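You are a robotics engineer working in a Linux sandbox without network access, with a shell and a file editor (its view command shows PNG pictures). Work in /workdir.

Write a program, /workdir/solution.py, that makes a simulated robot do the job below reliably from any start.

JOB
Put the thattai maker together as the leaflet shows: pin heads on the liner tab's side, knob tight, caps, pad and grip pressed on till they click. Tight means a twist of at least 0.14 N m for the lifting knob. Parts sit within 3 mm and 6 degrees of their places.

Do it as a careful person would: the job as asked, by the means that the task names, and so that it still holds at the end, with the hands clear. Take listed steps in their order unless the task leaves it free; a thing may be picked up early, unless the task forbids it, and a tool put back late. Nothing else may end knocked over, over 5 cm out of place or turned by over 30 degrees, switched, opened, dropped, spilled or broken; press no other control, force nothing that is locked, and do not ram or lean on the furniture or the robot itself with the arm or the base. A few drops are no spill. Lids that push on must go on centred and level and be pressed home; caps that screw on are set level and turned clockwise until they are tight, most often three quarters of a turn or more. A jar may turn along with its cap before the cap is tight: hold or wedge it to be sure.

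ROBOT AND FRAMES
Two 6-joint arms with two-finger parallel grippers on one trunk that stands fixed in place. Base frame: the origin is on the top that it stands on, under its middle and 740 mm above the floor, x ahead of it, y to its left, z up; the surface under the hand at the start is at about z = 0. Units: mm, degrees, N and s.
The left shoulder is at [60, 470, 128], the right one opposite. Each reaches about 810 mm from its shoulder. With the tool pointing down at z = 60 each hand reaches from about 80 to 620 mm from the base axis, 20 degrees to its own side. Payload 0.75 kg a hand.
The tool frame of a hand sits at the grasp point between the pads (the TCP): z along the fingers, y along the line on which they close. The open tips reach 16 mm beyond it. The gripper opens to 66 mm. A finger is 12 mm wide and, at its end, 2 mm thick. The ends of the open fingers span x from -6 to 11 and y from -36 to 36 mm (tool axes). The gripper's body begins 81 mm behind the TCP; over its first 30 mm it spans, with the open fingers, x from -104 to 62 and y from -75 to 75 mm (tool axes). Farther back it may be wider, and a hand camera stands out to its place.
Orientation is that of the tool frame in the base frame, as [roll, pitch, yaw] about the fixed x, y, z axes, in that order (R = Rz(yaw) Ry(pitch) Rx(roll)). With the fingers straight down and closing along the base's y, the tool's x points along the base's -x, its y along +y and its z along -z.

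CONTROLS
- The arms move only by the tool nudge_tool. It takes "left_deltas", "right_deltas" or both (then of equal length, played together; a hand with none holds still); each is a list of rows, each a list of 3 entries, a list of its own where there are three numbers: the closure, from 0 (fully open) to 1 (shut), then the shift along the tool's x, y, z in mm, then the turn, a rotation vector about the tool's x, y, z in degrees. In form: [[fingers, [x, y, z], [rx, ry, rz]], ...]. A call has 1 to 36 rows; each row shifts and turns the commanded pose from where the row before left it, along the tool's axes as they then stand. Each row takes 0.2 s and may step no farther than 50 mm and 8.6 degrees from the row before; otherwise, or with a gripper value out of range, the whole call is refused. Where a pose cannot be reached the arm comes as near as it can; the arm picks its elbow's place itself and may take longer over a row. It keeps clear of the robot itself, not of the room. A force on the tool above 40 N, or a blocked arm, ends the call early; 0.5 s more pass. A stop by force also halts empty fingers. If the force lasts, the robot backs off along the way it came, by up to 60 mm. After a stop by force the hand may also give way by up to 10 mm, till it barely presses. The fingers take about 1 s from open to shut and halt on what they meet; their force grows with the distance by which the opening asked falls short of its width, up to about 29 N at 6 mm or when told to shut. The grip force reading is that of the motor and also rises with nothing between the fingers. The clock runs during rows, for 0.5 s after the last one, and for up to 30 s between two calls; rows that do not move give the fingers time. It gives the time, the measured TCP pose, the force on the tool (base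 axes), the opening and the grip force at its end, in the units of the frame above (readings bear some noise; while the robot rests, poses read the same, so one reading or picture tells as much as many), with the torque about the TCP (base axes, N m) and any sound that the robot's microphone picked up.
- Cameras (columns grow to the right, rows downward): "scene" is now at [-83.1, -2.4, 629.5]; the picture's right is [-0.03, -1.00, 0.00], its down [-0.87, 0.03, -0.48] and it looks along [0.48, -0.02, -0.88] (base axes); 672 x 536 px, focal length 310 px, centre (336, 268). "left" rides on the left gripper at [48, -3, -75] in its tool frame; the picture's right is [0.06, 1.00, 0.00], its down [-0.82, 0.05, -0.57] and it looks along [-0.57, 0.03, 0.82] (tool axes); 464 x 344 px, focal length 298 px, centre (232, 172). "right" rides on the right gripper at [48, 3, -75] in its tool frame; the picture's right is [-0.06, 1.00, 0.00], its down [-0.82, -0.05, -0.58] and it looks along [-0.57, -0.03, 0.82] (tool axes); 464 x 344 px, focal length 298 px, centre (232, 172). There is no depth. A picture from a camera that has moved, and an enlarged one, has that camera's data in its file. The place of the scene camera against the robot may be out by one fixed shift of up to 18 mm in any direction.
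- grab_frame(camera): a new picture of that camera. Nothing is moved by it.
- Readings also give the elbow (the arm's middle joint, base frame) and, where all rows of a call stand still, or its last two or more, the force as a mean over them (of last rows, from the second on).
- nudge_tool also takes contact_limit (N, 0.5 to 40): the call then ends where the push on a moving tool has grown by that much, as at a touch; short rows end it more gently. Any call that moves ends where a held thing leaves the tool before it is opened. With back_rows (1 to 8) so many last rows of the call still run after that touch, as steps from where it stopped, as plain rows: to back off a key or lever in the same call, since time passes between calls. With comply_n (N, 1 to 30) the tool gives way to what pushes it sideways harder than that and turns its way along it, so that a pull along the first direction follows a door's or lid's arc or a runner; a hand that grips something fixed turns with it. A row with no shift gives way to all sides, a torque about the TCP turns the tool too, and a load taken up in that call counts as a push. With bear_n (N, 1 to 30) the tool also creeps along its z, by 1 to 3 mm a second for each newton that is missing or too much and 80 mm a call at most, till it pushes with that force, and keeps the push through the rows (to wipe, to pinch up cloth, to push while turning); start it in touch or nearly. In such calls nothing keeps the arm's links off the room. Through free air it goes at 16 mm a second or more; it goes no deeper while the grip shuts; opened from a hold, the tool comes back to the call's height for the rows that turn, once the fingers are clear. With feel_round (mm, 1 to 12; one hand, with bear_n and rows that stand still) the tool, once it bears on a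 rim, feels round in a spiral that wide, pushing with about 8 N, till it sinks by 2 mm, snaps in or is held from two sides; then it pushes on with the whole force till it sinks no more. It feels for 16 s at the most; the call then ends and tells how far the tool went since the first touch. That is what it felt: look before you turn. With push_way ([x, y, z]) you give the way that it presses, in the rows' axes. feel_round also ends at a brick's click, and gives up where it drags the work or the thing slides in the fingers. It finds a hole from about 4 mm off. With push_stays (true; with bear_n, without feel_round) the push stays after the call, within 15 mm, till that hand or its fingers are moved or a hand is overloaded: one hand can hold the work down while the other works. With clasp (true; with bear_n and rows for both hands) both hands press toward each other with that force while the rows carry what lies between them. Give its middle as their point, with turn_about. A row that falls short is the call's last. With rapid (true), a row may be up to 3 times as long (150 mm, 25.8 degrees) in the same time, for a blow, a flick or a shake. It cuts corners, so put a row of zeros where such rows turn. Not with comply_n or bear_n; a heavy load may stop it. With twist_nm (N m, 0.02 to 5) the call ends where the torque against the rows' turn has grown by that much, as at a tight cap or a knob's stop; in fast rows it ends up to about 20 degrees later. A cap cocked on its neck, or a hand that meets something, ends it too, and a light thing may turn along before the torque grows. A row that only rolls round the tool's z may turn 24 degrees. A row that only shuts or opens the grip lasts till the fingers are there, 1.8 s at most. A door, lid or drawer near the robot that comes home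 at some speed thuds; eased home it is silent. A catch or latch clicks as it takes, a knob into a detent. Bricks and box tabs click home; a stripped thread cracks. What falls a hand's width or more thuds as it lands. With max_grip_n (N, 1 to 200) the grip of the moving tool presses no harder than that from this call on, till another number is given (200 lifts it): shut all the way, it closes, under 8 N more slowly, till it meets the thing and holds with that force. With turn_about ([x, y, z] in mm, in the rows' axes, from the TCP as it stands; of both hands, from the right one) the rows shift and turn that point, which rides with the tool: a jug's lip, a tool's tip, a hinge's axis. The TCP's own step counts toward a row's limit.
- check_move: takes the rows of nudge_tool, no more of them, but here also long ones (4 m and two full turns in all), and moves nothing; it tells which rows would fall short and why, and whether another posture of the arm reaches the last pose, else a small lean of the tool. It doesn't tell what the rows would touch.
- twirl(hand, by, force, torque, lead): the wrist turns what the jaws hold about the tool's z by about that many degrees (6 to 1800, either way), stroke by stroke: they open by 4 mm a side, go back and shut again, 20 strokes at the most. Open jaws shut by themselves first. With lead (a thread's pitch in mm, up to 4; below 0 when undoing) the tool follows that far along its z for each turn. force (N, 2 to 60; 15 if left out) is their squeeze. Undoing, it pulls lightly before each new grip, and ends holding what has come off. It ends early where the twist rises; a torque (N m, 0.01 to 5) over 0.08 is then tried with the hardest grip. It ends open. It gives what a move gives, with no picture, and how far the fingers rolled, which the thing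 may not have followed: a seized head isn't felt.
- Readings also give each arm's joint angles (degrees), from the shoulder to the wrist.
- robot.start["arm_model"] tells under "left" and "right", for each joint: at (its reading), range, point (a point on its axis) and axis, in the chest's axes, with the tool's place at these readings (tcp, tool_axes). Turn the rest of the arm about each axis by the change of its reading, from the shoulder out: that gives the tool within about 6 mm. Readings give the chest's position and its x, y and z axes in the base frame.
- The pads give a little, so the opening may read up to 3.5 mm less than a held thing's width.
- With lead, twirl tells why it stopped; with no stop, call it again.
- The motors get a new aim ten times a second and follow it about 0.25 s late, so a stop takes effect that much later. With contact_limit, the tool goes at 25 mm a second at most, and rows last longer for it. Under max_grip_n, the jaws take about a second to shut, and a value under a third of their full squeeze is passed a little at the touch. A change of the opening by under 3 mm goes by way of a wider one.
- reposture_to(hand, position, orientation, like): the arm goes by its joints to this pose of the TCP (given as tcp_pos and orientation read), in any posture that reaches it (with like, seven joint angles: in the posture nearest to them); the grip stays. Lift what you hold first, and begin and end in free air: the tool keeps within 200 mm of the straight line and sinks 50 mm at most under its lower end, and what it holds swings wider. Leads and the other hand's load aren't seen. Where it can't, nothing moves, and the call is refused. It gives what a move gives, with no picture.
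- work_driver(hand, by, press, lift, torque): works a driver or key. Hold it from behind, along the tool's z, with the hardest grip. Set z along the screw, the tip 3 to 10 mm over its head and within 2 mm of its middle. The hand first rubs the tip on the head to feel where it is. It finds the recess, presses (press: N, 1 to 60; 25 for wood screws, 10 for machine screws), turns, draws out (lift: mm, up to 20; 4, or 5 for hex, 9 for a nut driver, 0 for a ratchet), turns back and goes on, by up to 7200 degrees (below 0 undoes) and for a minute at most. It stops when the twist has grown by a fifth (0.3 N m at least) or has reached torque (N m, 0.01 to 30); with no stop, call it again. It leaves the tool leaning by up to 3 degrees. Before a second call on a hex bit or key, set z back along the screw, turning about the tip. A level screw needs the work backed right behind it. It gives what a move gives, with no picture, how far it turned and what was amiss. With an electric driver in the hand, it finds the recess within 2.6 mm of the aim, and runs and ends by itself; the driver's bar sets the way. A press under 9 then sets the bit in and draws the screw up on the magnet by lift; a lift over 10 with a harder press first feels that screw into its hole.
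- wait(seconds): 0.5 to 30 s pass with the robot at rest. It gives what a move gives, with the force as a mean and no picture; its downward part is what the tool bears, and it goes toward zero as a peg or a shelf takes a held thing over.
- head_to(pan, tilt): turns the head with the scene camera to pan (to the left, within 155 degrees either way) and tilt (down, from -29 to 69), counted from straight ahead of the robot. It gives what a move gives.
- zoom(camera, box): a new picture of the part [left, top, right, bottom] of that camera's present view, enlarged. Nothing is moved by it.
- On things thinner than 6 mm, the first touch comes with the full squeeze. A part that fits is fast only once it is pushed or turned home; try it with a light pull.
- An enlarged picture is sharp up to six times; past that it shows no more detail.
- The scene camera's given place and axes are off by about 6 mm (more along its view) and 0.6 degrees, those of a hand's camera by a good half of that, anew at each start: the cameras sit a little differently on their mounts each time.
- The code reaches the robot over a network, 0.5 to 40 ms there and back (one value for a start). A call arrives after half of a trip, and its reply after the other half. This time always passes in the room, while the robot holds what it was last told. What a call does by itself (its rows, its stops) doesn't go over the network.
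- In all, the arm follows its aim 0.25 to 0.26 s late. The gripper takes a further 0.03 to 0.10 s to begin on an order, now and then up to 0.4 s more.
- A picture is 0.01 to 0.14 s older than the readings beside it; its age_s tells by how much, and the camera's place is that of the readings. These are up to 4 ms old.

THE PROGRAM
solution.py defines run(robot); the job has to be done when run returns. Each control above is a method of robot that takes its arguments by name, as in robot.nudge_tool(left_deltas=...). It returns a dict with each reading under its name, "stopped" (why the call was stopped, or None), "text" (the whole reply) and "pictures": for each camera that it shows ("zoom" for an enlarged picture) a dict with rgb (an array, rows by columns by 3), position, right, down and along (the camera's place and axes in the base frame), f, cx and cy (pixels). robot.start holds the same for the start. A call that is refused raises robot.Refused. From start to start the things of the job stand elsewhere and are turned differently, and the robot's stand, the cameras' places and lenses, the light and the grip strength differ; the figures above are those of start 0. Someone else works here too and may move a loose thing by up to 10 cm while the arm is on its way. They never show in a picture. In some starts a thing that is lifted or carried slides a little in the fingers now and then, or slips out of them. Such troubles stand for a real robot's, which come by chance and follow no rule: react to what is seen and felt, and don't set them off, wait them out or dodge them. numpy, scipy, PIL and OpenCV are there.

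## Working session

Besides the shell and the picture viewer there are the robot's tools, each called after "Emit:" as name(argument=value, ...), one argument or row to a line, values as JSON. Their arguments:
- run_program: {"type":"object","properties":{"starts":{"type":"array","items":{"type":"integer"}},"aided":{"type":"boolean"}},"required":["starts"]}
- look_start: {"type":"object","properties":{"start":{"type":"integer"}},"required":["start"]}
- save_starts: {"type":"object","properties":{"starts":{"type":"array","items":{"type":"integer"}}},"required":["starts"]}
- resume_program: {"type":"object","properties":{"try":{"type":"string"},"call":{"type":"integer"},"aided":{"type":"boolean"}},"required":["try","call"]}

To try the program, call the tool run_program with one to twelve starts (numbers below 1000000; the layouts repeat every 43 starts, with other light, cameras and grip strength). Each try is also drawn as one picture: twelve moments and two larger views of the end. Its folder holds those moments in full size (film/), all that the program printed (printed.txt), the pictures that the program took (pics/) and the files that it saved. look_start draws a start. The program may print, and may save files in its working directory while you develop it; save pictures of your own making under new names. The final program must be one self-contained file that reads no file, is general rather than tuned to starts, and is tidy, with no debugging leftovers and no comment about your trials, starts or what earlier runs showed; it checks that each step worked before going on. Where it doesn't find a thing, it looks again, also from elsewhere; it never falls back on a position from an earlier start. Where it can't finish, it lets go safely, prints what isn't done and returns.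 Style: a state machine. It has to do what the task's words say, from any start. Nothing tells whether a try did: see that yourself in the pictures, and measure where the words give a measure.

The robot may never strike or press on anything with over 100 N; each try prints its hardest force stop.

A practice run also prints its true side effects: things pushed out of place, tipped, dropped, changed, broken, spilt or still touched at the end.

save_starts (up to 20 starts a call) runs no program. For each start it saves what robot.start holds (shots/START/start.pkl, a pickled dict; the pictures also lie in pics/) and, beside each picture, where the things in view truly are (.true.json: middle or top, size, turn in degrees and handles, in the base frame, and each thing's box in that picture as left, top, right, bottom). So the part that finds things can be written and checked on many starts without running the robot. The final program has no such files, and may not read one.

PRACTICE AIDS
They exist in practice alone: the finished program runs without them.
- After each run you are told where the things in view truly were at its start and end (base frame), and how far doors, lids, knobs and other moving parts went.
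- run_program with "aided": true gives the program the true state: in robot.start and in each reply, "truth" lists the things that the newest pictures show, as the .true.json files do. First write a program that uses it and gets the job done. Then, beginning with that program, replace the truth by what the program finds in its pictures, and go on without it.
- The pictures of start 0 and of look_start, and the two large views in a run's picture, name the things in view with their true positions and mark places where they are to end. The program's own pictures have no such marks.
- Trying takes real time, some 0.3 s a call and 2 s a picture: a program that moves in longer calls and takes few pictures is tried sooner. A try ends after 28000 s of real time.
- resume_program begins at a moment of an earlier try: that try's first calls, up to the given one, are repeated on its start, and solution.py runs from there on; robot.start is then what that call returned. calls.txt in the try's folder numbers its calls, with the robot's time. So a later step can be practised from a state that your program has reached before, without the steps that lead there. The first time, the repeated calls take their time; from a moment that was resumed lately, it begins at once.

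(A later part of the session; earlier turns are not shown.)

Emit:
run_program(
  starts=[394,395,396,397,398,399,400,401,402,403,404,405],
)

```text
start 394: the program ran to its end; ended at 1497 s after 1110 calls; force stops 0; side effects: none; picture: runs/046_start394/film.png
truly, at the start (base frame, mm): hinged base middle [324.0, -20.0, 47.0], turned -90.0 degrees; liner disc middle [357.0, -274.0, 24.0], turned -84.0 degrees; top plate middle [387.0, 192.0, 23.0], turned -6.0 degrees; lever arm middle [255.0, -261.0, 32.0], turned 180.0 degrees; hinge pin middle [185.0, -211.0, 32.0], turned 90.0 degrees; hinge pin middle [185.0, -321.0, 32.0], turned 90.0 degrees; pressure pad middle [129.0, 331.0, 11.0], turned -81.0 degrees; lifting knob middle [85.0, 254.0, 14.0], turned 77.0 degrees; hand grip middle [185.0, 216.0, 34.0], turned -90.0 degrees; pin cap middle [230.0, 99.0, 32.0], turned -90.0 degrees; pin cap middle [175.0, 99.0, 32.0], turned -90.0 degrees; teal parts board middle [305.0, -20.0, 16.0], turned -90.0 degrees; thattai maker leaflet middle [624.0, -57.0, 133.0], turned -91.0 degrees
truly, at the end (base frame, mm): hinged base middle [324.0, -18.0, 47.0], turned -90.0 degrees; liner disc middle [325.0, -34.0, 44.0], turned -89.0 degrees; top plate middle [339.0, -2.0, 45.0], turned -91.0 degrees; lever arm middle [313.0, -18.0, 69.0], turned -90.0 degrees; hinge pin middle [232.0, -20.0, 69.0], turned 0.0 degrees; hinge pin middle [414.0, -20.0, 43.0], turned -73.0 degrees; pressure pad middle [309.0, -17.0, 55.0], turned -160.0 degrees; lifting knob middle [325.0, 71.0, 55.0], turned 80.0 degrees; hand grip middle [386.0, -18.0, 69.0], turned 89.0 degrees; pin cap middle [233.0, 12.0, 69.0], turned 0.0 degrees; pin cap middle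 [414.0, 12.0, 43.0], turned 0.0 degrees; checked cloth middle [599.0, -399.0, 16.0], its own corners [[633.0, -364.0, 1.0], [575.0, -300.0, 3.0], [542.0, -469.0, 7.0], [697.0, -483.0, 1.0]], 29% lying open
The thattai maker is put together.

start 395: the program ran to its end; ended at 1391 s after 1025 calls; force stops 0; side effects: none; picture: runs/046_start395/film.png
truly, at the start (base frame, mm): hinged base middle [309.0, 42.0, 47.0], turned 15.0 degrees; liner disc middle [317.0, -259.0, 24.0], turned -89.0 degrees; top plate middle [296.0, 262.0, 23.0], turned -89.0 degrees; lever arm middle [187.0, -237.0, 32.0], turned -179.0 degrees; hinge pin middle [116.0, -189.0, 32.0], turned 91.0 degrees; hinge pin middle [118.0, -299.0, 32.0], turned 91.0 degrees; pressure pad middle [148.0, 280.0, 19.0], turned 145.0 degrees; lifting knob middle [192.0, 374.0, 26.0], turned -94.0 degrees; hand grip middle [107.0, 238.0, 34.0], turned -89.0 degrees; pin cap middle [154.0, 122.0, 32.0], turned -89.0 degrees; pin cap middle [99.0, 121.0, 32.0], turned -89.0 degrees; checked cloth middle [549.0, -349.0, 16.0], its own corners [[583.0, -314.0, 1.0], [525.0, -250.0, 3.0], [492.0, -419.0, 7.0], [647.0, -433.0, 1.0]], 29% lying open; thattai maker leaflet middle [556.0, 60.0, 133.0], turned -93.0 degrees
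truly, at the end (base frame, mm): hinged base middle [246.0, -1.0, 47.0], turned -88.0 degrees; liner disc middle [248.0, -17.0, 44.0], turned -87.0 degrees; top plate middle [260.0, 16.0, 45.0], turned -88.0 degrees; lever arm middle [236.0, -1.0, 69.0], turned -87.0 degrees; hinge pin middle [337.0, 1.0, 43.0], turned -81.0 degrees; hinge pin middle [155.0, -6.0, 69.0], turned 0.0 degrees; pressure pad middle [231.0, 0.0, 55.0], turned -35.0 degrees; lifting knob middle [243.0, 88.0, 55.0], turned 81.0 degrees; hand grip middle [308.0, 2.0, 69.0], turned -86.0 degrees; pin cap middle [335.0, 33.0, 43.0], turned -2.0 degrees; pin cap middle [153.0, 26.0, 69.0], turned -177.0 degrees; checked cloth middle [549.0, -349.0, 16.0], its own corners [[583.0, -314.0, 1.0], [525.0, -250.0, 3.0], [492.0, -419.0, 7.0], [647.0, -433.0, 1.0]], 29% lying open
knob: the knob lies otherwise than it seemed
The thattai maker is put together.

start 396: the program ran to its end; ended at 1377 s after 867 calls; force stops 0; side effects: none; picture: runs/046_start396/film.png
truly, at the start (base frame, mm): hinged base middle [395.0, 28.0, 47.0], turned 174.0 degrees; liner disc middle [392.0, -332.0, 24.0], turned -111.0 degrees; top plate middle [419.0, 394.0, 23.0], turned -160.0 degrees; lever arm middle [269.0, -203.0, 32.0], turned 175.0 degrees; hinge pin middle [203.0, -147.0, 32.0], turned 86.0 degrees; hinge pin middle [194.0, -257.0, 32.0], turned 86.0 degrees; pressure pad middle [175.0, 201.0, 13.0], turned -169.0 degrees; lifting knob middle [234.0, 74.0, 26.0], turned -133.0 degrees; hand grip middle [237.0, 278.0, 34.0], turned -95.0 degrees; pin cap middle [272.0, 158.0, 32.0], turned -95.0 degrees; pin cap middle [218.0, 162.0, 32.0], turned -95.0 degrees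; checked cloth middle [649.0, -349.0, 16.0], its own corners [[683.0, -314.0, 1.0], [625.0, -250.0, 3.0], [592.0, -419.0, 7.0], [747.0, -433.0, 1.0]], 29% lying open; teal parts board middle [338.0, 34.0, 16.0], turned -95.0 degrees
truly, at the end (base frame, mm): hinged base middle [301.0, 15.0, 47.0], turned -92.0 degrees; liner disc middle [301.0, -1.0, 44.0], turned -92.0 degrees; top plate middle [317.0, 30.0, 45.0], turned -92.0 degrees; lever arm middle [291.0, 15.0, 69.0], turned -92.0 degrees; hinge pin middle [210.0, 16.0, 69.0], turned 179.0 degrees; hinge pin middle [392.0, 10.0, 43.0], turned 179.0 degrees; pressure pad middle [286.0, 16.0, 55.0], turned 5.0 degrees; lifting knob middle [305.0, 103.0, 55.0], turned -44.0 degrees; hand grip middle [363.0, 13.0, 69.0], turned 87.0 degrees; pin cap middle [211.0, 48.0, 69.0], turned -2.0 degrees; pin cap middle [393.0, 42.0, 43.0], turned -2.0 degrees; checked cloth middle [649.0, -349.0, 16.0], its own corners [[683.0, -314.0, 1.0], [625.0, -250.0, 3.0], [592.0, -419.0, 7.0], [747.0, -433.0, 1.0]], 29% lying open
The thattai maker is put together.

start 397: the program ran to its end; ended at 1416 s after 911 calls; force stops 0; side effects: none; picture: runs/046_start397/film.png
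truly, at the start (base frame, mm): hinged base middle [377.0, -23.0, 47.0], turned -7.0 degrees; liner disc middle [393.0, -359.0, 24.0], turned -5.0 degrees; top plate middle [361.0, 270.0, 23.0], turned 121.0 degrees; lever arm middle [257.0, -251.0, 32.0], turned 179.0 degrees; hinge pin middle [188.0, -199.0, 32.0], turned 89.0 degrees; hinge pin middle [186.0, -309.0, 32.0], turned 89.0 degrees; pressure pad middle [109.0, 357.0, 7.0], turned 49.0 degrees; lifting knob middle [187.0, 68.0, 26.0], turned -95.0 degrees; hand grip middle [196.0, 228.0, 34.0], turned -91.0 degrees; pin cap middle [239.0, 110.0, 32.0], turned -91.0 degrees; pin cap middle [184.0, 111.0, 32.0], turned -91.0 degrees; teal parts board middle [312.0, -11.0, 16.0], turned -91.0 degrees; thattai maker leaflet middle [621.0, -63.0, 133.0], turned -89.0 degrees
truly, at the end (base frame, mm): hinged base middle [288.0, -5.0, 47.0], turned -87.0 degrees; liner disc middle [290.0, -21.0, 44.0], turned -87.0 degrees; top plate middle [302.0, 11.0, 45.0], turned -88.0 degrees; lever arm middle [278.0, -6.0, 69.0], turned -87.0 degrees; hinge pin middle [379.0, -3.0, 43.0], turned -15.0 degrees; hinge pin middle [197.0, -12.0, 69.0], turned -30.0 degrees; pressure pad middle [273.0, -6.0, 55.0], turned -72.0 degrees; lifting knob middle [284.0, 83.0, 55.0], turned 81.0 degrees; hand grip middle [350.0, -2.0, 69.0], turned -60.0 degrees; pin cap middle [195.0, 20.0, 69.0], turned 3.0 degrees; pin cap middle [377.0, 29.0, 43.0], turned 3.0 degrees; checked cloth middle [599.0, -399.0, 16.0], its own corners [[633.0, -364.0, 1.0], [575.0, -300.0, 3.0], [542.0, -469.0, 7.0], [697.0, -483.0, 1.0]], 29% lying open
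The thattai maker is put together.

start 398: the program ran to its end; ended at 1399 s after 765 calls; force stops 0; side effects: none; picture: runs/046_start398/film.png
truly, at the start (base frame, mm): hinged base middle [354.0, 2.0, 47.0], turned -88.0 degrees; liner disc middle [407.0, -355.0, 24.0], turned -93.0 degrees; top plate middle [360.0, 289.0, 23.0], turned 113.0 degrees; lever arm middle [295.0, -241.0, 32.0], turned -178.0 degrees; hinge pin middle [223.0, -194.0, 32.0], turned 92.0 degrees; hinge pin middle [227.0, -304.0, 32.0], turned 92.0 degrees; pressure pad middle [346.0, 126.0, 19.0], turned -50.0 degrees; lifting knob middle [230.0, 439.0, 14.0], turned 135.0 degrees; hand grip middle [206.0, 233.0, 34.0], turned -88.0 degrees; pin cap middle [256.0, 118.0, 32.0], turned -88.0 degrees; pin cap middle [201.0, 115.0, 32.0], turned -88.0 degrees; teal parts board middle [335.0, 2.0, 16.0], turned -88.0 degrees; thattai maker leaflet middle [641.0, -13.0, 133.0], turned -94.0 degrees
truly, at the end (base frame, mm): hinged base middle [308.0, -10.0, 47.0], turned -86.0 degrees; liner disc middle [311.0, -25.0, 44.0], turned -85.0 degrees; top plate middle [322.0, 8.0, 45.0], turned -87.0 degrees; lever arm middle [297.0, -11.0, 69.0], turned -86.0 degrees; hinge pin middle [399.0, -5.0, 43.0], turned -92.0 degrees; hinge pin middle [217.0, -18.0, 69.0], turned 0.0 degrees; pressure pad middle [293.0, -9.0, 55.0], turned 83.0 degrees; lifting knob middle [303.0, 80.0, 55.0], turned -177.0 degrees; hand grip middle [369.0, -6.0, 69.0], turned 93.0 degrees; pin cap middle [214.0, 14.0, 69.0], turned -176.0 degrees; pin cap middle [396.0, 27.0, 43.0], turned 4.0 degrees; checked cloth middle [649.0, -349.0, 16.0], its own corners [[683.0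, -314.0, 1.0], [625.0, -250.0, 3.0], [592.0, -419.0, 7.0], [747.0, -433.0, 1.0]], 29% lying open
The thattai maker is put together.

start 399: the program ran to its end; ended at 1363 s after 877 calls; force stops 0; side effects: none; picture: runs/046_start399/film.png
truly, at the start (base frame, mm): hinged base middle [304.0, 0.0, 47.0], turned 7.0 degrees; liner disc middle [346.0, -233.0, 24.0], turned -83.0 degrees; top plate middle [332.0, 304.0, 23.0], turned -177.0 degrees; lever arm middle [207.0, -272.0, 32.0], turned -179.0 degrees; hinge pin middle [136.0, -223.0, 32.0], turned 91.0 degrees; hinge pin middle [138.0, -333.0, 32.0], turned 91.0 degrees; pressure pad middle [166.0, 294.0, 19.0], turned 20.0 degrees; lifting knob middle [199.0, 360.0, 14.0], turned -114.0 degrees; hand grip middle [130.0, 204.0, 34.0], turned -89.0 degrees; pin cap middle [176.0, 88.0, 32.0], turned -89.0 degrees; pin cap middle [121.0, 87.0, 32.0], turned -89.0 degrees; teal parts board middle [253.0, -30.0, 16.0], turned -89.0 degrees; thattai maker leaflet middle [556.0, -1.0, 133.0], turned -88.0 degrees
truly, at the end (base frame, mm): hinged base middle [262.0, -6.0, 47.0], turned -87.0 degrees; liner disc middle [263.0, -22.0, 44.0], turned -87.0 degrees; top plate middle [276.0, 12.0, 45.0], turned -88.0 degrees; lever arm middle [252.0, -6.0, 69.0], turned -88.0 degrees; hinge pin middle [171.0, -12.0, 69.0], turned -177.0 degrees; hinge pin middle [353.0, -3.0, 43.0], turned -177.0 degrees; pressure pad middle [247.0, -5.0, 55.0], turned -54.0 degrees; lifting knob middle [259.0, 84.0, 55.0], turned 162.0 degrees; hand grip middle [324.0, -3.0, 69.0], turned -72.0 degrees; pin cap middle [169.0, 20.0, 69.0], turned 2.0 degrees; pin cap middle [351.0, 29.0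, 43.0], turned -177.0 degrees; checked cloth middle [549.0, -399.0, 16.0], its own corners [[583.0, -364.0, 1.0], [525.0, -300.0, 3.0], [492.0, -469.0, 7.0], [647.0, -483.0, 1.0]], 29% lying open
The thattai maker is put together.

start 400: the program ran to its end; ended at 1368 s after 774 calls; force stops 0; side effects: none; picture: runs/046_start400/film.png
truly, at the start (base frame, mm): hinged base middle [313.0, -35.0, 47.0], turned -89.0 degrees; liner disc middle [377.0, -299.0, 24.0], turned -89.0 degrees; top plate middle [310.0, 206.0, 23.0], turned 95.0 degrees; lever arm middle [247.0, -276.0, 32.0], turned -179.0 degrees; hinge pin middle [176.0, -227.0, 32.0], turned 90.0 degrees; hinge pin middle [178.0, -337.0, 32.0], turned 90.0 degrees; pressure pad middle [223.0, 416.0, 7.0], turned -115.0 degrees; lifting knob middle [257.0, 340.0, 26.0], turned 150.0 degrees; hand grip middle [172.0, 200.0, 34.0], turned -89.0 degrees; pin cap middle [218.0, 83.0, 32.0], turned -89.0 degrees; pin cap middle [163.0, 83.0, 32.0], turned -89.0 degrees; teal parts board middle [294.0, -35.0, 16.0], turned -89.0 degrees; thattai maker leaflet middle [605.0, -68.0, 133.0], turned -95.0 degrees
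truly, at the end (base frame, mm): hinged base middle [313.0, -33.0, 47.0], turned -89.0 degrees; liner disc middle [314.0, -48.0, 44.0], turned -88.0 degrees; top plate middle [327.0, -16.0, 45.0], turned -89.0 degrees; lever arm middle [302.0, -33.0, 69.0], turned -88.0 degrees; hinge pin middle [221.0, -37.0, 69.0], turned -21.0 degrees; hinge pin middle [403.0, -32.0, 43.0], turned -33.0 degrees; pressure pad middle [298.0, -31.0, 55.0], turned -68.0 degrees; lifting knob middle [312.0, 57.0, 55.0], turned -58.0 degrees; hand grip middle [374.0, -31.0, 69.0], turned 91.0 degrees; pin cap middle [220.0, -5.0, 70.0], turned 1.0 degrees; pin cap middle [402.0, 0.0, 43.0], turned 1.0 degrees; checked cloth middle [599.0, -399.0, 16.0], its own corners [[633.0, -364.0, 1.0], [575.0, -300.0, 3.0], [542.0, -469.0, 7.0], [697.0, -483.0, 1.0]], 29% lying open
knob: the knob lies otherwise than it seemed
The thattai maker is put together.

start 401: the program ran to its end; ended at 1318 s after 767 calls; force stops 0; side effects: none; picture: runs/046_start401/film.png
truly, at the start (base frame, mm): hinged base middle [251.0, -38.0, 47.0], turned -74.0 degrees; liner disc middle [385.0, -285.0, 24.0], turned -90.0 degrees; top plate middle [301.0, 316.0, 23.0], turned 2.0 degrees; lever arm middle [255.0, -261.0, 32.0], turned 180.0 degrees; hinge pin middle [185.0, -211.0, 32.0], turned 90.0 degrees; hinge pin middle [185.0, -321.0, 32.0], turned 90.0 degrees; pressure pad middle [113.0, 180.0, 7.0], turned -24.0 degrees; lifting knob middle [270.0, 120.0, 26.0], turned 176.0 degrees; hand grip middle [185.0, 216.0, 34.0], turned -90.0 degrees; pin cap middle [230.0, 99.0, 32.0], turned -90.0 degrees; pin cap middle [175.0, 99.0, 32.0], turned -90.0 degrees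; teal parts board middle [305.0, -20.0, 16.0], turned -90.0 degrees; thattai maker leaflet middle [606.0, 70.0, 133.0], turned -92.0 degrees
truly, at the end (base frame, mm): hinged base middle [285.0, -10.0, 47.0], turned -89.0 degrees; liner disc middle [286.0, -26.0, 44.0], turned -89.0 degrees; top plate middle [300.0, 6.0, 45.0], turned -89.0 degrees; lever arm middle [275.0, -11.0, 69.0], turned -90.0 degrees; hinge pin middle [376.0, -10.0, 43.0], turned -39.0 degrees; hinge pin middle [194.0, -13.0, 69.0], turned -179.0 degrees; pressure pad middle [270.0, -10.0, 55.0], turned -8.0 degrees; lifting knob middle [284.0, 79.0, 55.0], turned 5.0 degrees; hand grip middle [347.0, -10.0, 69.0], turned -70.0 degrees; pin cap middle [194.0, 19.0, 69.0], turned -179.0 degrees; pin cap middle [375.0, 22.0, 43.0], turned -117.0 degrees; checked cloth middle [599.0, -399.0, 16.0], its own corners [[633.0, -364.0, 1.0], [575.0, -300.0, 3.0], [542.0, -469.0, 7.0], [697.0, -483.0, 1.0]], 29% lying open
liner: the liner is not where it was
The thattai maker is put together.

start 402: the program ran to its end; ended at 1312 s after 717 calls; force stops 0; side effects: none; picture: runs/046_start402/film.png
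truly, at the start (base frame, mm): hinged base middle [364.0, 16.0, 47.0], turned -91.0 degrees; liner disc middle [424.0, -324.0, 24.0], turned 108.0 degrees; top plate middle [260.0, 434.0, 19.0], turned 87.0 degrees; lever arm middle [293.0, -224.0, 32.0], turned 179.0 degrees; hinge pin middle [223.0, -173.0, 32.0], turned 89.0 degrees; hinge pin middle [222.0, -283.0, 32.0], turned 89.0 degrees; pressure pad middle [173.0, 229.0, 13.0], turned 66.0 degrees; lifting knob middle [334.0, 144.0, 26.0], turned 37.0 degrees; hand grip middle [228.0, 253.0, 34.0], turned -91.0 degrees; pin cap middle [272.0, 136.0, 32.0], turned -91.0 degrees; pin cap middle [217.0, 137.0, 32.0], turned -91.0 degrees; checked cloth middle [649.0, -349.0, 16.0], its own corners [[683.0, -314.0, 1.0], [625.0, -250.0, 3.0], [592.0, -419.0, 7.0], [747.0, -433.0, 1.0]], 29% lying open; teal parts board middle [345.0, 16.0, 16.0], turned -91.0 degrees; thattai maker leaflet middle [647.0, 124.0, 133.0], turned -95.0 degrees
truly, at the end (base frame, mm): hinged base middle [306.0, -5.0, 47.0], turned -88.0 degrees; liner disc middle [308.0, -21.0, 44.0], turned -87.0 degrees; top plate middle [321.0, 12.0, 45.0], turned -89.0 degrees; lever arm middle [296.0, -6.0, 69.0], turned -89.0 degrees; hinge pin middle [215.0, -10.0, 69.0], turned -172.0 degrees; hinge pin middle [397.0, -4.0, 43.0], turned -178.0 degrees; pressure pad middle [292.0, -4.0, 55.0], turned -123.0 degrees; lifting knob middle [305.0, 84.0, 55.0], turned 96.0 degrees; hand grip middle [368.0, -4.0, 69.0], turned 90.0 degrees; pin cap middle [396.0, 28.0, 43.0], turned 2.0 degrees; pin cap middle [214.0, 22.0, 69.0], turned -178.0 degrees; checked cloth middle [649.0, -349.0, 16.0], its own corners [[683.0, -314.0, 1.0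], [625.0, -250.0, 3.0], [592.0, -419.0, 7.0], [747.0, -433.0, 1.0]], 29% lying open; thattai maker leaflet middle [647.0, 124.0, 133.0], turned -95.0 degrees
The thattai maker is put together.

start 403: the program ran to its end; ended at 1346 s after 738 calls; force stops 0; side effects: none; picture: runs/046_start403/film.png
truly, at the start (base frame, mm): hinged base middle [398.0, 38.0, 47.0], turned 92.0 degrees; liner disc middle [412.0, -323.0, 24.0], turned -82.0 degrees; top plate middle [418.0, 317.0, 23.0], turned 24.0 degrees; lever arm middle [276.0, -218.0, 32.0], turned 177.0 degrees; hinge pin middle [209.0, -164.0, 32.0], turned 87.0 degrees; hinge pin middle [202.0, -274.0, 32.0], turned 87.0 degrees; pressure pad middle [173.0, 318.0, 7.0], turned 47.0 degrees; lifting knob middle [244.0, 192.0, 26.0], turned -53.0 degrees; hand grip middle [233.0, 262.0, 34.0], turned -93.0 degrees; pin cap middle [271.0, 143.0, 32.0], turned -93.0 degrees; pin cap middle [216.0, 146.0, 32.0], turned -93.0 degrees; checked cloth middle [649.0, -349.0, 16.0], its own corners [[683.0, -314.0, 1.0], [625.0, -250.0, 3.0], [592.0, -419.0, 7.0], [747.0, -433.0, 1.0]], 29% lying open
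truly, at the end (base frame, mm): hinged base middle [304.0, -2.0, 47.0], turned -94.0 degrees; liner disc middle [304.0, -17.0, 44.0], turned -93.0 degrees; top plate middle [320.0, 13.0, 45.0], turned -94.0 degrees; lever arm middle [294.0, -2.0, 69.0], turned -94.0 degrees; hinge pin middle [213.0, 2.0, 69.0], turned 176.0 degrees; hinge pin middle [394.0, -10.0, 43.0], turned -71.0 degrees; pressure pad middle [289.0, 0.0, 55.0], turned -145.0 degrees; lifting knob middle [311.0, 87.0, 55.0], turned -28.0 degrees; hand grip middle [365.0, -7.0, 69.0], turned 82.0 degrees; pin cap middle [215.0, 34.0, 69.0], turned 176.0 degrees; pin cap middle [396.0, 22.0, 43.0], turned -4.0 degrees; checked cloth middle [649.0, -349.0, 16.0], its own corners [[683.0, -314.0, 1.0], [625.0, -250.0, 3.0], [592.0, -419.0, 7.0], [747.0, -433.0, 1.0]], 29% lying open
liner: the liner is not where it was
The thattai maker is put together.

start 404: the program ran to its end; ended at 1458 s after 829 calls; force stops 0; side effects: none; picture: runs/046_start404/film.png
truly, at the start (base frame, mm): hinged base middle [329.0, -28.0, 47.0], turned -91.0 degrees; liner disc middle [386.0, -294.0, 24.0], turned -91.0 degrees; top plate middle [351.0, 232.0, 23.0], turned 105.0 degrees; lever arm middle [257.0, -268.0, 32.0], turned 179.0 degrees; hinge pin middle [187.0, -217.0, 32.0], turned 89.0 degrees; hinge pin middle [186.0, -327.0, 32.0], turned 89.0 degrees; pressure pad middle [109.0, 150.0, 7.0], turned 150.0 degrees; lifting knob middle [284.0, 400.0, 14.0], turned 33.0 degrees; hand grip middle [193.0, 210.0, 34.0], turned -91.0 degrees; pin cap middle [236.0, 92.0, 32.0], turned -91.0 degrees; pin cap middle [181.0, 93.0, 32.0], turned -91.0 degrees; teal parts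 board middle [310.0, -28.0, 16.0], turned -91.0 degrees; thattai maker leaflet middle [595.0, -70.0, 133.0], turned -89.0 degrees
truly, at the end (base frame, mm): hinged base middle [307.0, -12.0, 47.0], turned -89.0 degrees; liner disc middle [309.0, -27.0, 44.0], turned -88.0 degrees; top plate middle [322.0, 4.0, 45.0], turned -89.0 degrees; lever arm middle [297.0, -12.0, 69.0], turned -89.0 degrees; hinge pin middle [216.0, -16.0, 69.0], turned -179.0 degrees; hinge pin middle [398.0, -12.0, 43.0], turned -179.0 degrees; pressure pad middle [293.0, -12.0, 55.0], turned 89.0 degrees; lifting knob middle [306.0, 76.0, 55.0], turned -103.0 degrees; hand grip middle [369.0, -11.0, 69.0], turned 90.0 degrees; pin cap middle [215.0, 16.0, 69.0], turned -179.0 degrees; pin cap middle [397.0, 20.0, 43.0], turned -179.0 degrees; checked cloth middle [599.0, -399.0, 16.0], its own corners [[633.0, -364.0, 1.0], [575.0, -300.0, 3.0], [542.0, -469.0, 7.0], [697.0, -483.0, 1.0]], 29% lying open
lever: the lever is not home
The thattai maker is put together.

start 405: the program ran to its end; ended at 1383 s after 820 calls; force stops 0; side effects: none; picture: runs/046_start405/film.png
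truly, at the start (base frame, mm): hinged base middle [364.0, -39.0, 47.0], turned 1.0 degrees; liner disc middle [362.0, -280.0, 24.0], turned -104.0 degrees; top plate middle [368.0, 228.0, 23.0], turned 172.0 degrees; lever arm middle [250.0, -264.0, 32.0], turned -180.0 degrees; hinge pin middle [180.0, -214.0, 32.0], turned 91.0 degrees; hinge pin middle [180.0, -324.0, 32.0], turned 91.0 degrees; pressure pad middle [150.0, 2.0, 19.0], turned -149.0 degrees; lifting knob middle [162.0, 49.0, 26.0], turned -38.0 degrees; hand grip middle [177.0, 213.0, 34.0], turned -90.0 degrees; pin cap middle [223.0, 96.0, 32.0], turned -90.0 degrees; pin cap middle [168.0, 96.0, 32.0], turned -90.0 degrees; teal parts board middle [298.0, -23.0, 16.0], turned -90.0 degrees; thattai maker leaflet middle [603.0, -12.0, 133.0], turned -94.0 degrees
truly, at the end (base frame, mm): hinged base middle [293.0, 7.0, 47.0], turned -84.0 degrees; liner disc middle [296.0, -8.0, 44.0], turned -84.0 degrees; top plate middle [307.0, 25.0, 45.0], turned -85.0 degrees; lever arm middle [283.0, 7.0, 69.0], turned -84.0 degrees; hinge pin middle [202.0, -3.0, 69.0], turned -169.0 degrees; hinge pin middle [383.0, 14.0, 43.0], turned -155.0 degrees; pressure pad middle [278.0, 7.0, 55.0], turned 13.0 degrees; lifting knob middle [286.0, 96.0, 55.0], turned 90.0 degrees; hand grip middle [355.0, 14.0, 69.0], turned 92.0 degrees; pin cap middle [199.0, 29.0, 69.0], turned -172.0 degrees; pin cap middle [380.0, 46.0, 43.0], turned -175.0 degrees; checked cloth middle [599.0, -399.0, 16.0], its own corners [[633.0, -364.0, 1.0], [575.0, -300.0, 3.0], [542.0, -469.0, 7.0], [697.0, -483.0, 1.0]], 29% lying open
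The thattai maker is put together.
```

```bash
cd /workdir && cat > /tmp/chk46.py <<'E'
import numpy as np
D={394:(-90,[324,-18,47],[325,-34,44],[339,-2,45],[313,-18,69],[232,-20,69],[414,-20,43],[309,-17,55],[325,71,55],[386,-18,69],[233,12,69],[414,12,43]),
395:(-88,[246,-1,47],[248,-17,44],[260,16,45],[236,-1,69],[155,-6,69],[337,1,43],[231,0,55],[243,88,55],[308,2,69],[153,26,69],[335,33,43]),
396:(-92,[301,15,47],[301,-1,44],[317,30,45],[291,15,69],[210,16,69],[392,10,43],[286,16,55],[305,103,55],[363,13,69],[211,48,69],[393,42,43]),
397:(-87,[288,-5,47],[290,-21,44],[302,11,45],[278,-6,69],[197,-12,69],[379,-3,43],[273,-6,55],[284,83,55],[350,-2,69],[195,20,69],[377,29,43]),
398:(-86,[308,-10,47],[311,-25,44],[322,8,45],[297,-11,69],[217,-18,69],[399,-5,43],[293,-9,55],[303,80,55],[369,-6,69],[214,14,69],[396,27,43]),
399:(-87,[262,-6,47],[263,-22,44],[276,12,45],[252,-6,69],[171,-12,69],[353,-3,43],[247,-5,55],[259,84,55],[324,-3,69],[169,20,69],[351,29,43]),
400:(-89,[313,-33,47],[314,-48,44],[327,-16,45],[302,-33,69],[221,-37,69],[403,-32,43],[298,-31,55],[312,57,55],[374,-31,69],[220,-5,70],[402,0,43]),
401:(-89,[285,-10,47],[286,-26,44],[300,6,45],[275,-11,69],[194,-13,69],[376,-10,43],[270,-10,55],[284,79,55],[347,-10,69],[194,19,69],[375,22,43]),
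402:(-88,[306,-5,47],[308,-21,44],[321,12,45],[296,-6,69],[215,-10,69],[397,-4,43],[292,-4,55],[305,84,55],[368,-4,69],[214,22,69],[396,28,43]),
403:(-94,[304,-2,47],[304,-17,44],[320,13,45],[294,-2,69],[213,2,69],[394,-10,43],[289,0,55],[311,87,55],[365,-7,69],[215,34,69],[396,22,43]),
404:(-89,[307,-12,47],[309,-27,44],[322,4,45],[297,-12,69],[216,-16,69],[398,-12,43],[293,-12,55],[306,76,55],[369,-11,69],[215,16,69],[397,20,43]),
405:(-84,[293,7,47],[296,-8,44],[307,25,45],[283,7,69],[202,-3,69],[383,14,43],[278,7,55],[286,96,55],[355,14,69],[199,29,69],[380,46,43])}
names="liner plate lever pinH pinL pad knob grip capH capL".split()
nom=np.array([(1.5,-15.7),(15,15),(-10,0),(-91,-2),(91,-2),(-14.4,0),(0.6,88),(62,0),(-91,30),(91,30)])
for s,(yaw,b,*p) in D.items():
    a=np.radians(-(yaw+90));R=np.array([[np.cos(a),-np.sin(a)],[np.sin(a),np.cos(a)]])
    r=(np.array(p)[:,:2]-b[:2])@R.T-nom
    print(s," ".join(f"{n}:{np.hypot(*e):.1f}" for n,e in zip(names,r)))
E
python3 /tmp/chk46.py; ls runs/046_start404 runs/046_start404/film; for s in 394 395 396 397 398 399 400 401 402 403 404 405; do echo -n "$s clicks: "; grep -ic click runs/046_start$s/calls.txt; done; head -5 runs/046_start404/calls.txt
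```

```text
394 liner:0.6 plate:1.0 lever:1.0 pinH:1.0 pinL:1.0 pad:1.2 knob:1.1 grip:0.0 capH:0.0 capL:1.0
395 liner:0.4 plate:1.6 lever:0.3 pinH:0.2 pinL:0.8 pad:1.6 knob:1.2 grip:0.8 capH:1.0 capL:1.2
396 liner:1.0 plate:0.7 lever:0.3 pinH:0.2 pinL:0.2 pad:0.8 knob:0.3 grip:0.2 capH:0.2 capL:0.2
397 liner:0.5 plate:0.3 lever:0.5 pinH:0.3 pinL:0.8 pad:0.7 knob:0.1 grip:0.3 capH:0.6 capL:0.8
398 liner:0.7 plate:2.0 lever:1.1 pinH:0.5 pinL:0.7 pad:2.1 knob:2.2 grip:0.9 capH:1.2 capL:1.0
399 liner:1.4 plate:2.2 lever:0.5 pinH:0.8 pinL:0.2 pad:1.9 knob:2.3 grip:0.3 capH:1.0 capL:0.4
400 liner:1.0 plate:1.9 lever:1.0 pinH:1.1 pinL:1.7 pad:2.3 knob:2.0 grip:1.4 capH:1.5 capL:2.0
401 liner:0.8 plate:0.8 lever:0.8 pinH:0.6 pinL:0.4 pad:0.7 knob:1.0 grip:1.1 capH:0.8 capL:0.6
402 liner:0.4 plate:1.6 lever:0.7 pinH:0.2 pinL:0.2 pad:1.6 knob:1.8 grip:1.2 capH:0.2 capL:0.2
403 liner:0.9 plate:1.1 lever:0.7 pinH:0.4 pinL:0.7 pad:1.2 knob:1.3 grip:1.1 capH:0.4 capL:1.0
404 liner:0.7 plate:0.8 lever:0.2 pinH:0.4 pinL:0.4 pad:0.5 knob:0.1 grip:0.1 capH:0.6 capL:0.6
405 liner:0.5 plate:1.6 lever:1.0 pinH:1.7 pinL:0.9 pad:1.7 knob:2.1 grip:0.6 capH:1.7 capL:0.5
runs/046_start404:
calls.txt
film
film.png
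pics
printed.txt
solution.py

runs/046_start404/film:
00_0s.png
01_41s.png
02_82s.png
03_145s.png
04_206s.png
05_339s.png
06_474s.png
07_694s.png
08_820s.png
09_1016s.png
10_1199s.png
11_1458s.png
394 clicks: 0
395 clicks: 0
396 clicks: 0
397 clicks: 0
398 clicks: 0
399 clicks: 0
400 clicks: 0
401 clicks: 0
402 clicks: 0
403 clicks: 0
404 clicks: 0
405 clicks: 0
1 6.2 s nudge_tool
2 14.1 s nudge_tool
3 17.3 s nudge_tool
4 18.4 s head_to
5 18.4 s grab_frame
```

View /workdir/runs/046_start404/film.png

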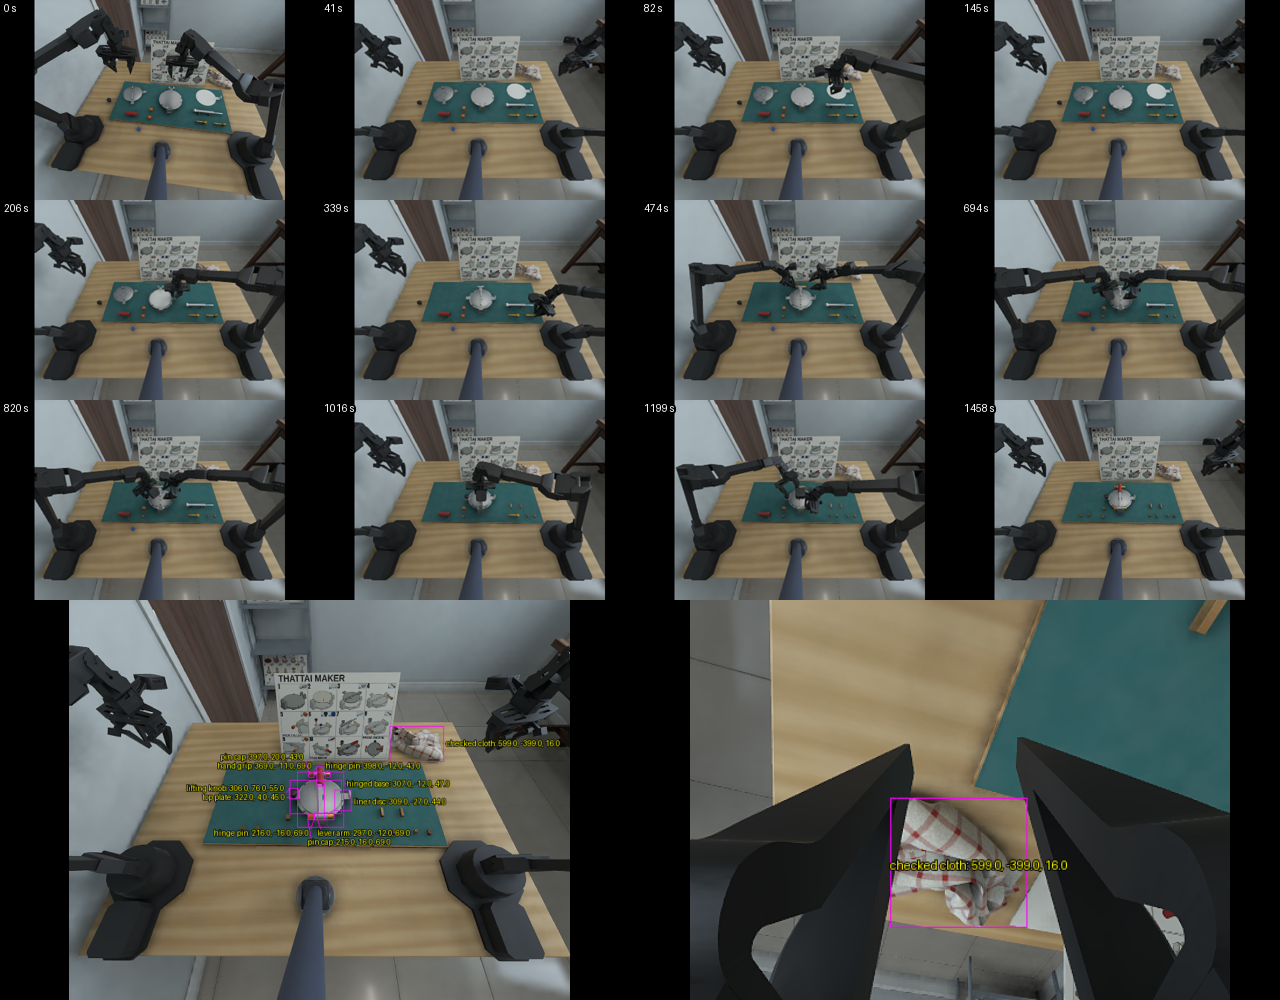

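```bash
cd /workdir && cat >> /tmp/chk46.py <<'E'
print("signed y (plate,pad,knob | lever,grip | pinH,pinL,capH,capL, liner)")
for s,(yaw,b,*p) in D.items():
    a=np.radians(-(yaw+90));R=np.array([[np.cos(a),-np.sin(a)],[np.sin(a),np.cos(a)]])
    r=(np.array(p)[:,:2]-b[:2])@R.T-nom
    print(s,np.round(r[[1,5,6],1],1),np.round(r[[2,7],1],1),np.round(r[[3,4,8,9,0],1],1))
E
python3 /tmp/chk46.py | tail -13
python3 - <<'E'
import glob
from PIL import Image, ImageDraw
M=Image.new("RGB",(4*420,3*336))
for i,s in enumerate(range(394,406)):
    f=sorted(glob.glob(f"runs/046_start{s}/pics/*zoom*.png"),key=lambda n:int(n.split("/")[-1].split("_")[0]))[-1]
    im=Image.open(f).convert("RGB").resize((420,336)); ImageDraw.Draw(im).text((4,4),str(s),fill="yellow")
    M.paste(im,(i%4*420,i//4*336))
M.save("exp/end046.png")
E
```

```text
signed y (plate,pad,knob | lever,grip | pinH,pinL,capH,capL, liner)
394 [1. 1. 1.] [0. 0.] [ 0.   0.   0.   0.  -0.3]
395 [1.5 1.5 1.1] [0.3 0.8] [ 0.2  0.8  0.2  0.9 -0.4]
396 [0.5 0.5 0.1] [-0.3  0.2] [-0.2  0.2 -0.2  0.2 -0.3]
397 [ 0.2 -0.2  0.1] [-0.5 -0.2] [-0.2 -0.8 -0.2 -0.7 -0.4]
398 [2.  2.  2.1] [-0.2 -0.3] [0.4 0.6 0.5 0.8 0.5]
399 [2.2 1.8 2. ] [ 0.5 -0.2] [ 0.8  0.2  0.8  0.3 -0.3]
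400 [1.8 2.3 2. ] [0.2 0.9] [-0.4  1.4 -0.4  1.4  0.7]
401 [0.7 0.3 1. ] [-0.8 -1.1] [ 0.6  0.4  0.6  0.4 -0.3]
402 [1.5 1.5 1. ] [-0.7 -1.2] [ 0.2 -0.2  0.2 -0.2 -0.4]
403 [1.1 0.9 1.3] [-0.7 -0.7] [-0.4  0.3 -0.3  0.4  0.7]
404 [0.7 0.2 0. ] [ 0.2 -0.1] [-0.4  0.4 -0.4  0.4  0.7]
405 [1.4 1.6 1.2] [1.  0.5] [ 1.6 -0.4  1.7 -0.3  0.5]
```

View /workdir/exp/end046.png

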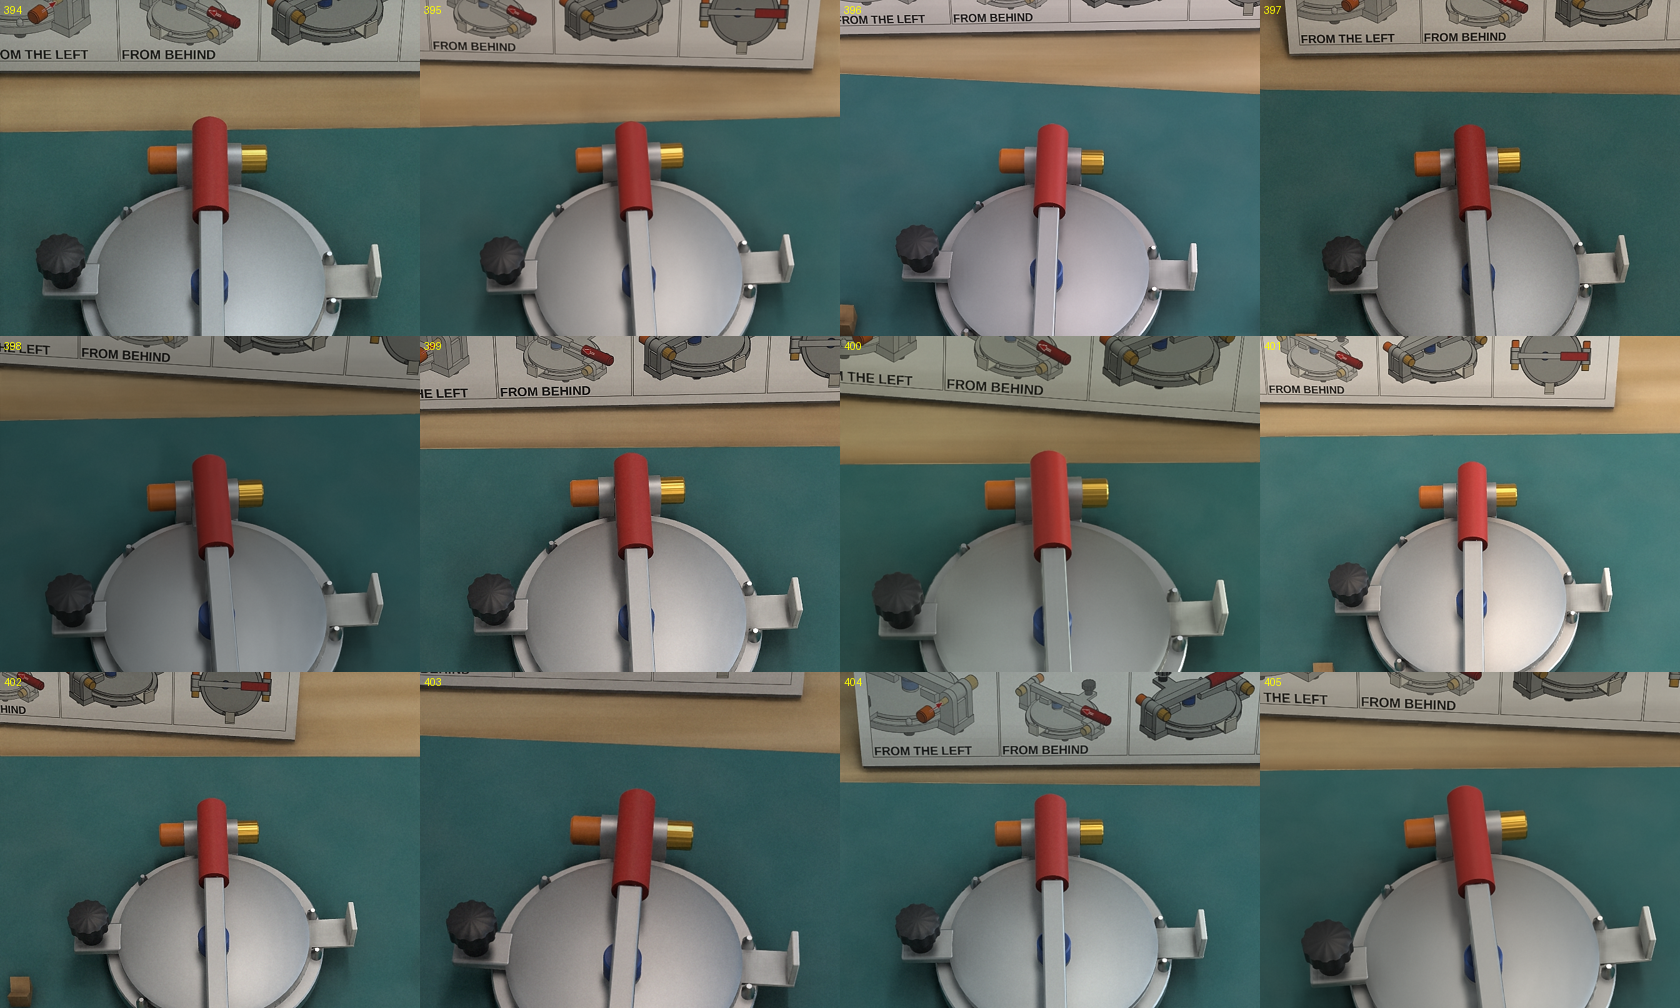

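```bash
cd /workdir && grep -nE "HINGE|peg|PEG" solution.py | head -30; sed -n 1,30p solution.py; sed -n 1885,1897p solution.py; sed -n 2078,2216p solution.py
```

```text
402:LOW_HINGE, HIGH_HINGE, FORK_HALF = vec(0, 90.2, 31.1), vec(0, -92.2, 57.9), 20.8
411:    for hinge, radius, foot in ((LOW_HINGE, 10, 102.5), (HIGH_HINGE, 11.1, -103.5)):
1394:             for point, cost in ((HIGH_HINGE - EZ * 4, 0), (LOW_HINGE - EZ * 2, 0.2)) for sense in (1, -1) for lean in (0, 20, -20)],
1666:        from_caps = np.linalg.norm((apply(on_board, LOW_HINGE - KNUCKLE + KNOB_SEAT) - CRADLES["cap"])[:, :2], axis=1).min()
1790:            *hinge("low", LOW_HINGE, step("plate", "base", pose(LOW_HINGE - KNUCKLE), -EZ, (24, 13, 0), "release", KNUCKLE)),
1793:            *hinge("high", HIGH_HINGE, step("lever", "base", pose(HIGH_HINGE - EZ * 1.2), -EZ, (28, 15, 0), "release")),
1892:        hinge, mark = (LOW_HINGE, self.host.T[:3, 3]) if self.part.kind == "knob" else (HIGH_HINGE, self.part.middle)
"""Puts the thattai maker together in the order of its leaflet.

Solid models of the parts are fitted to the edges in the pictures. One Kalman filter holds the poses of the parts and
cameras and the errors of the arms, so that each part is taken, lined up and checked by sight. Clicks are heard, and the
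knob's twist is read at the wrist. The state machine is the class Job, at the end. Units: mm, degrees and N.
"""
import copy
import functools
import itertools
import re

import cv2
import numpy as np
from scipy.spatial import ConvexHull
from scipy.spatial.transform import Rotation

# ---------------------------------------------------------------- geometry

EX, EY, EZ = np.eye(3)


def vec(*xyz):
    return np.array(xyz, float)


def unit(v):
    v = np.asarray(v, float)
    return v / max(np.linalg.norm(v), 1e-12)


                trials.append((-fit.score, fit.motion @ part.T))
        part.lose()
        if trials:
            part.put(self.host, cheapest(trials)[1], 2, 3)

    def skew(self):
        """The shift of the knob or the grip that would swing its host onto the base's middle line."""
        hinge, mark = (LOW_HINGE, self.host.T[:3, 3]) if self.part.kind == "knob" else (HIGH_HINGE, self.part.middle)
        (aside, along, _), radius = apply(inv(self.base.T), [mark, self.part.middle]) - hinge
        return self.base.T[:3, :3] @ np.cross(EZ * aside / along, radius)

    def ease_off(self):
        if self.backer:
            play(plans)
        raise Setback(f"the {self.part.kind} does not click")

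    def straighten(self):
        """The plate and the lever have play on their pins; the hand on the knob or the grip swings them to the middle."""
        arm, shortfall = self.arm, np.zeros(3)
        self.ease_off()
        for _ in range(5):
            self.touched()
            self.inspect()
            skew = self.skew()
            if np.linalg.norm(skew) < 1.1:
                break
            target = shifted(arm.T, skew + unit(skew) * np.clip(0.8 * shortfall @ unit(skew), 0, 4))
            arm.move(target, step=1.5, free=False)
            shortfall = (target - arm.T)[:3, 3]
        return "release"

    def screw(self):
        """Turns the knob down stroke by stroke, slowly where the thread may end, till the twist is enough."""
        arm, m = self.arm, self.arm.kinematics.mirror
        left = 360 * min(self.step.misfit()[0], THREAD_LENGTH) / PITCH
        self.step.threaded = True
        while left > -720:
            while m * arm.hand.q[5] < 145:
                before = m * arm.hand.q[5]
                if left > 290:
                    free = arm.roll(min(150 - before, left - 280), 7.0, twist_nm=0.12)
                else:
                    free = arm.roll(min(150 - before, 10), 2.0, twist_nm=0.12)
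                self.check_hold(arm)
                left -= m * arm.hand.q[5] - before
                if (not free or arm.torque > 0.12) and self.tighten():
                    return "straighten"
            self.regrip(max(left, 0) * PITCH / 360)
        raise Setback("the knob does not take its thread")

    def tighten(self):
        """Turns on by small steps while the twist rises; tells whether it came to be enough."""
        twists = [self.arm.torque]
        for _ in range(40):
            self.arm.roll(1.2, 0.6)
            twists = twists[-2:] + [self.arm.torque]
            if len(twists) == 3 and not 0.1 < np.mean(twists) < self.TIGHT:
                break
        self.step.fast = np.mean(twists) >= self.TIGHT
        return self.step.fast

    def regrip(self, short):
        """Lets go, turns the wrist back and takes the knob again, which stands so far short of its seat."""
        arm, knob = self.arm, self.part
        self.let_go(arm, self.host)
        arm.roll(-150 - arm.kinematics.mirror * arm.hand.q[5], 7.0)
        self.touched()
        knob.put(self.host, self.step.seat(short), (0.2, 0.2, 0.7), 0.3)
        if self.inspect(short) < self.SEEN or not self.step.engaged():
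            knob.lose()
            raise Setback("the knob has come off its stud")
        T = spun(self.step.seat(short), arm.grasp.tool, arm.T[:3, :3])
        arm.settle(T @ arm.grasp.tool, 1.0, 2.0)
        arm.jaws(0)
        knob.put(arm.hand, T, 0.7, 1.0)
        arm.load = knob
        self.check_hold(arm)

    def release(self):
        arm = self.arm
        self.ease_off()
        self.let_go(arm, self.host, self.step.way)
        if self.step.threaded:
            self.part.put(self.host, self.step.seat(self.step.misfit()[0]), (0.2, 0.2, 1.0), 0.3)
        self.dismiss_backer()
        self.park(self.other(arm))
        arm.move(shifted(arm.T, LIFT * 0.6 - arm.T[:3, 2] * 20), step=6.0)
        return "verify"

    def verify(self):
        self.arm.jaws(FULL_OPENING)
        self.touched()
        if self.inspect() < self.SEEN:
            self.part.lose()
            raise Setback(f"the {self.part.kind} is not seen in its place")
        self.clicked()
        if not self.step.finished():
            raise Setback(f"the {self.part.kind} is not home")
        if self.part.kind == "grip" and np.linalg.norm(self.skew()) > 2.0 and self.retouches < 2:
            self.retouches += 1
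            return "fetch"
        self.step.done = True
        return "choose"

    def recover(self):
        """Frees the hands from the work, then takes stock."""
        self.ease_off()
        self.dismiss_backer()
        for arm in self.arms:
            self.check_hold(arm)
            if arm.load is self.part and self.step.engaged() and not self.step.caught():
                arm.move(shifted(arm.T, -self.step.way * (self.step.stops[0] + 4 - self.step.misfit()[0])), step=2.0, free=False)
            elif arm.load is self.base or (arm.load is self.part and self.step.caught()) or (arm.closure == 1 and not arm.load):
                self.let_go(arm, self.world if arm.load is self.base else self.host)
            elif arm.load and (arm is not self.arm or arm.load is not self.part):
                self.put_aside(arm)
        if self.step.through and not self.step.engaged():
            self.step.through.done = self.step.through.home(-0.7)
        return "take_stock"

    def review(self):
        """A last look, with the hands clear, at the parts that can come off; they hold all others captive."""
        self.stand_back()
        for self.step in [step for step in self.steps if step.fast]:
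            self.part.loosen(spread_of(0.7, 0.7))
            fit = self.look(self.head, self.part.middle, self.part.shape.radius + 45, [self.base, self.part])[1]
            if fit and fit.count > 40 and (fit.score < self.SEEN - 0.1 or not self.step.home(2.0)):
                self.step.done = False
                self.part.lose()
                raise Setback(f"the {self.part.kind} has left its place")
        return "done"

    def done(self):
        print("The thattai maker is put together.")

    def give_up(self):
        """Each hand has three tries to lay its load down, let go and get clear."""
        for arm in self.arms * 3:
            try:
                self.dismiss_backer()
                if arm.load and not self.step.engaged() and arm.load is not self.base:
                    self.put_aside(arm)
                arm.jaws(FULL_OPENING)
                arm.load = None
                self.park(arm)
            except Exception as setback:
                print(setback)
        print("Not done:", ", ".join(step.name for step in self.steps if not step.done))


def run(robot):
    Job(robot).run()
```

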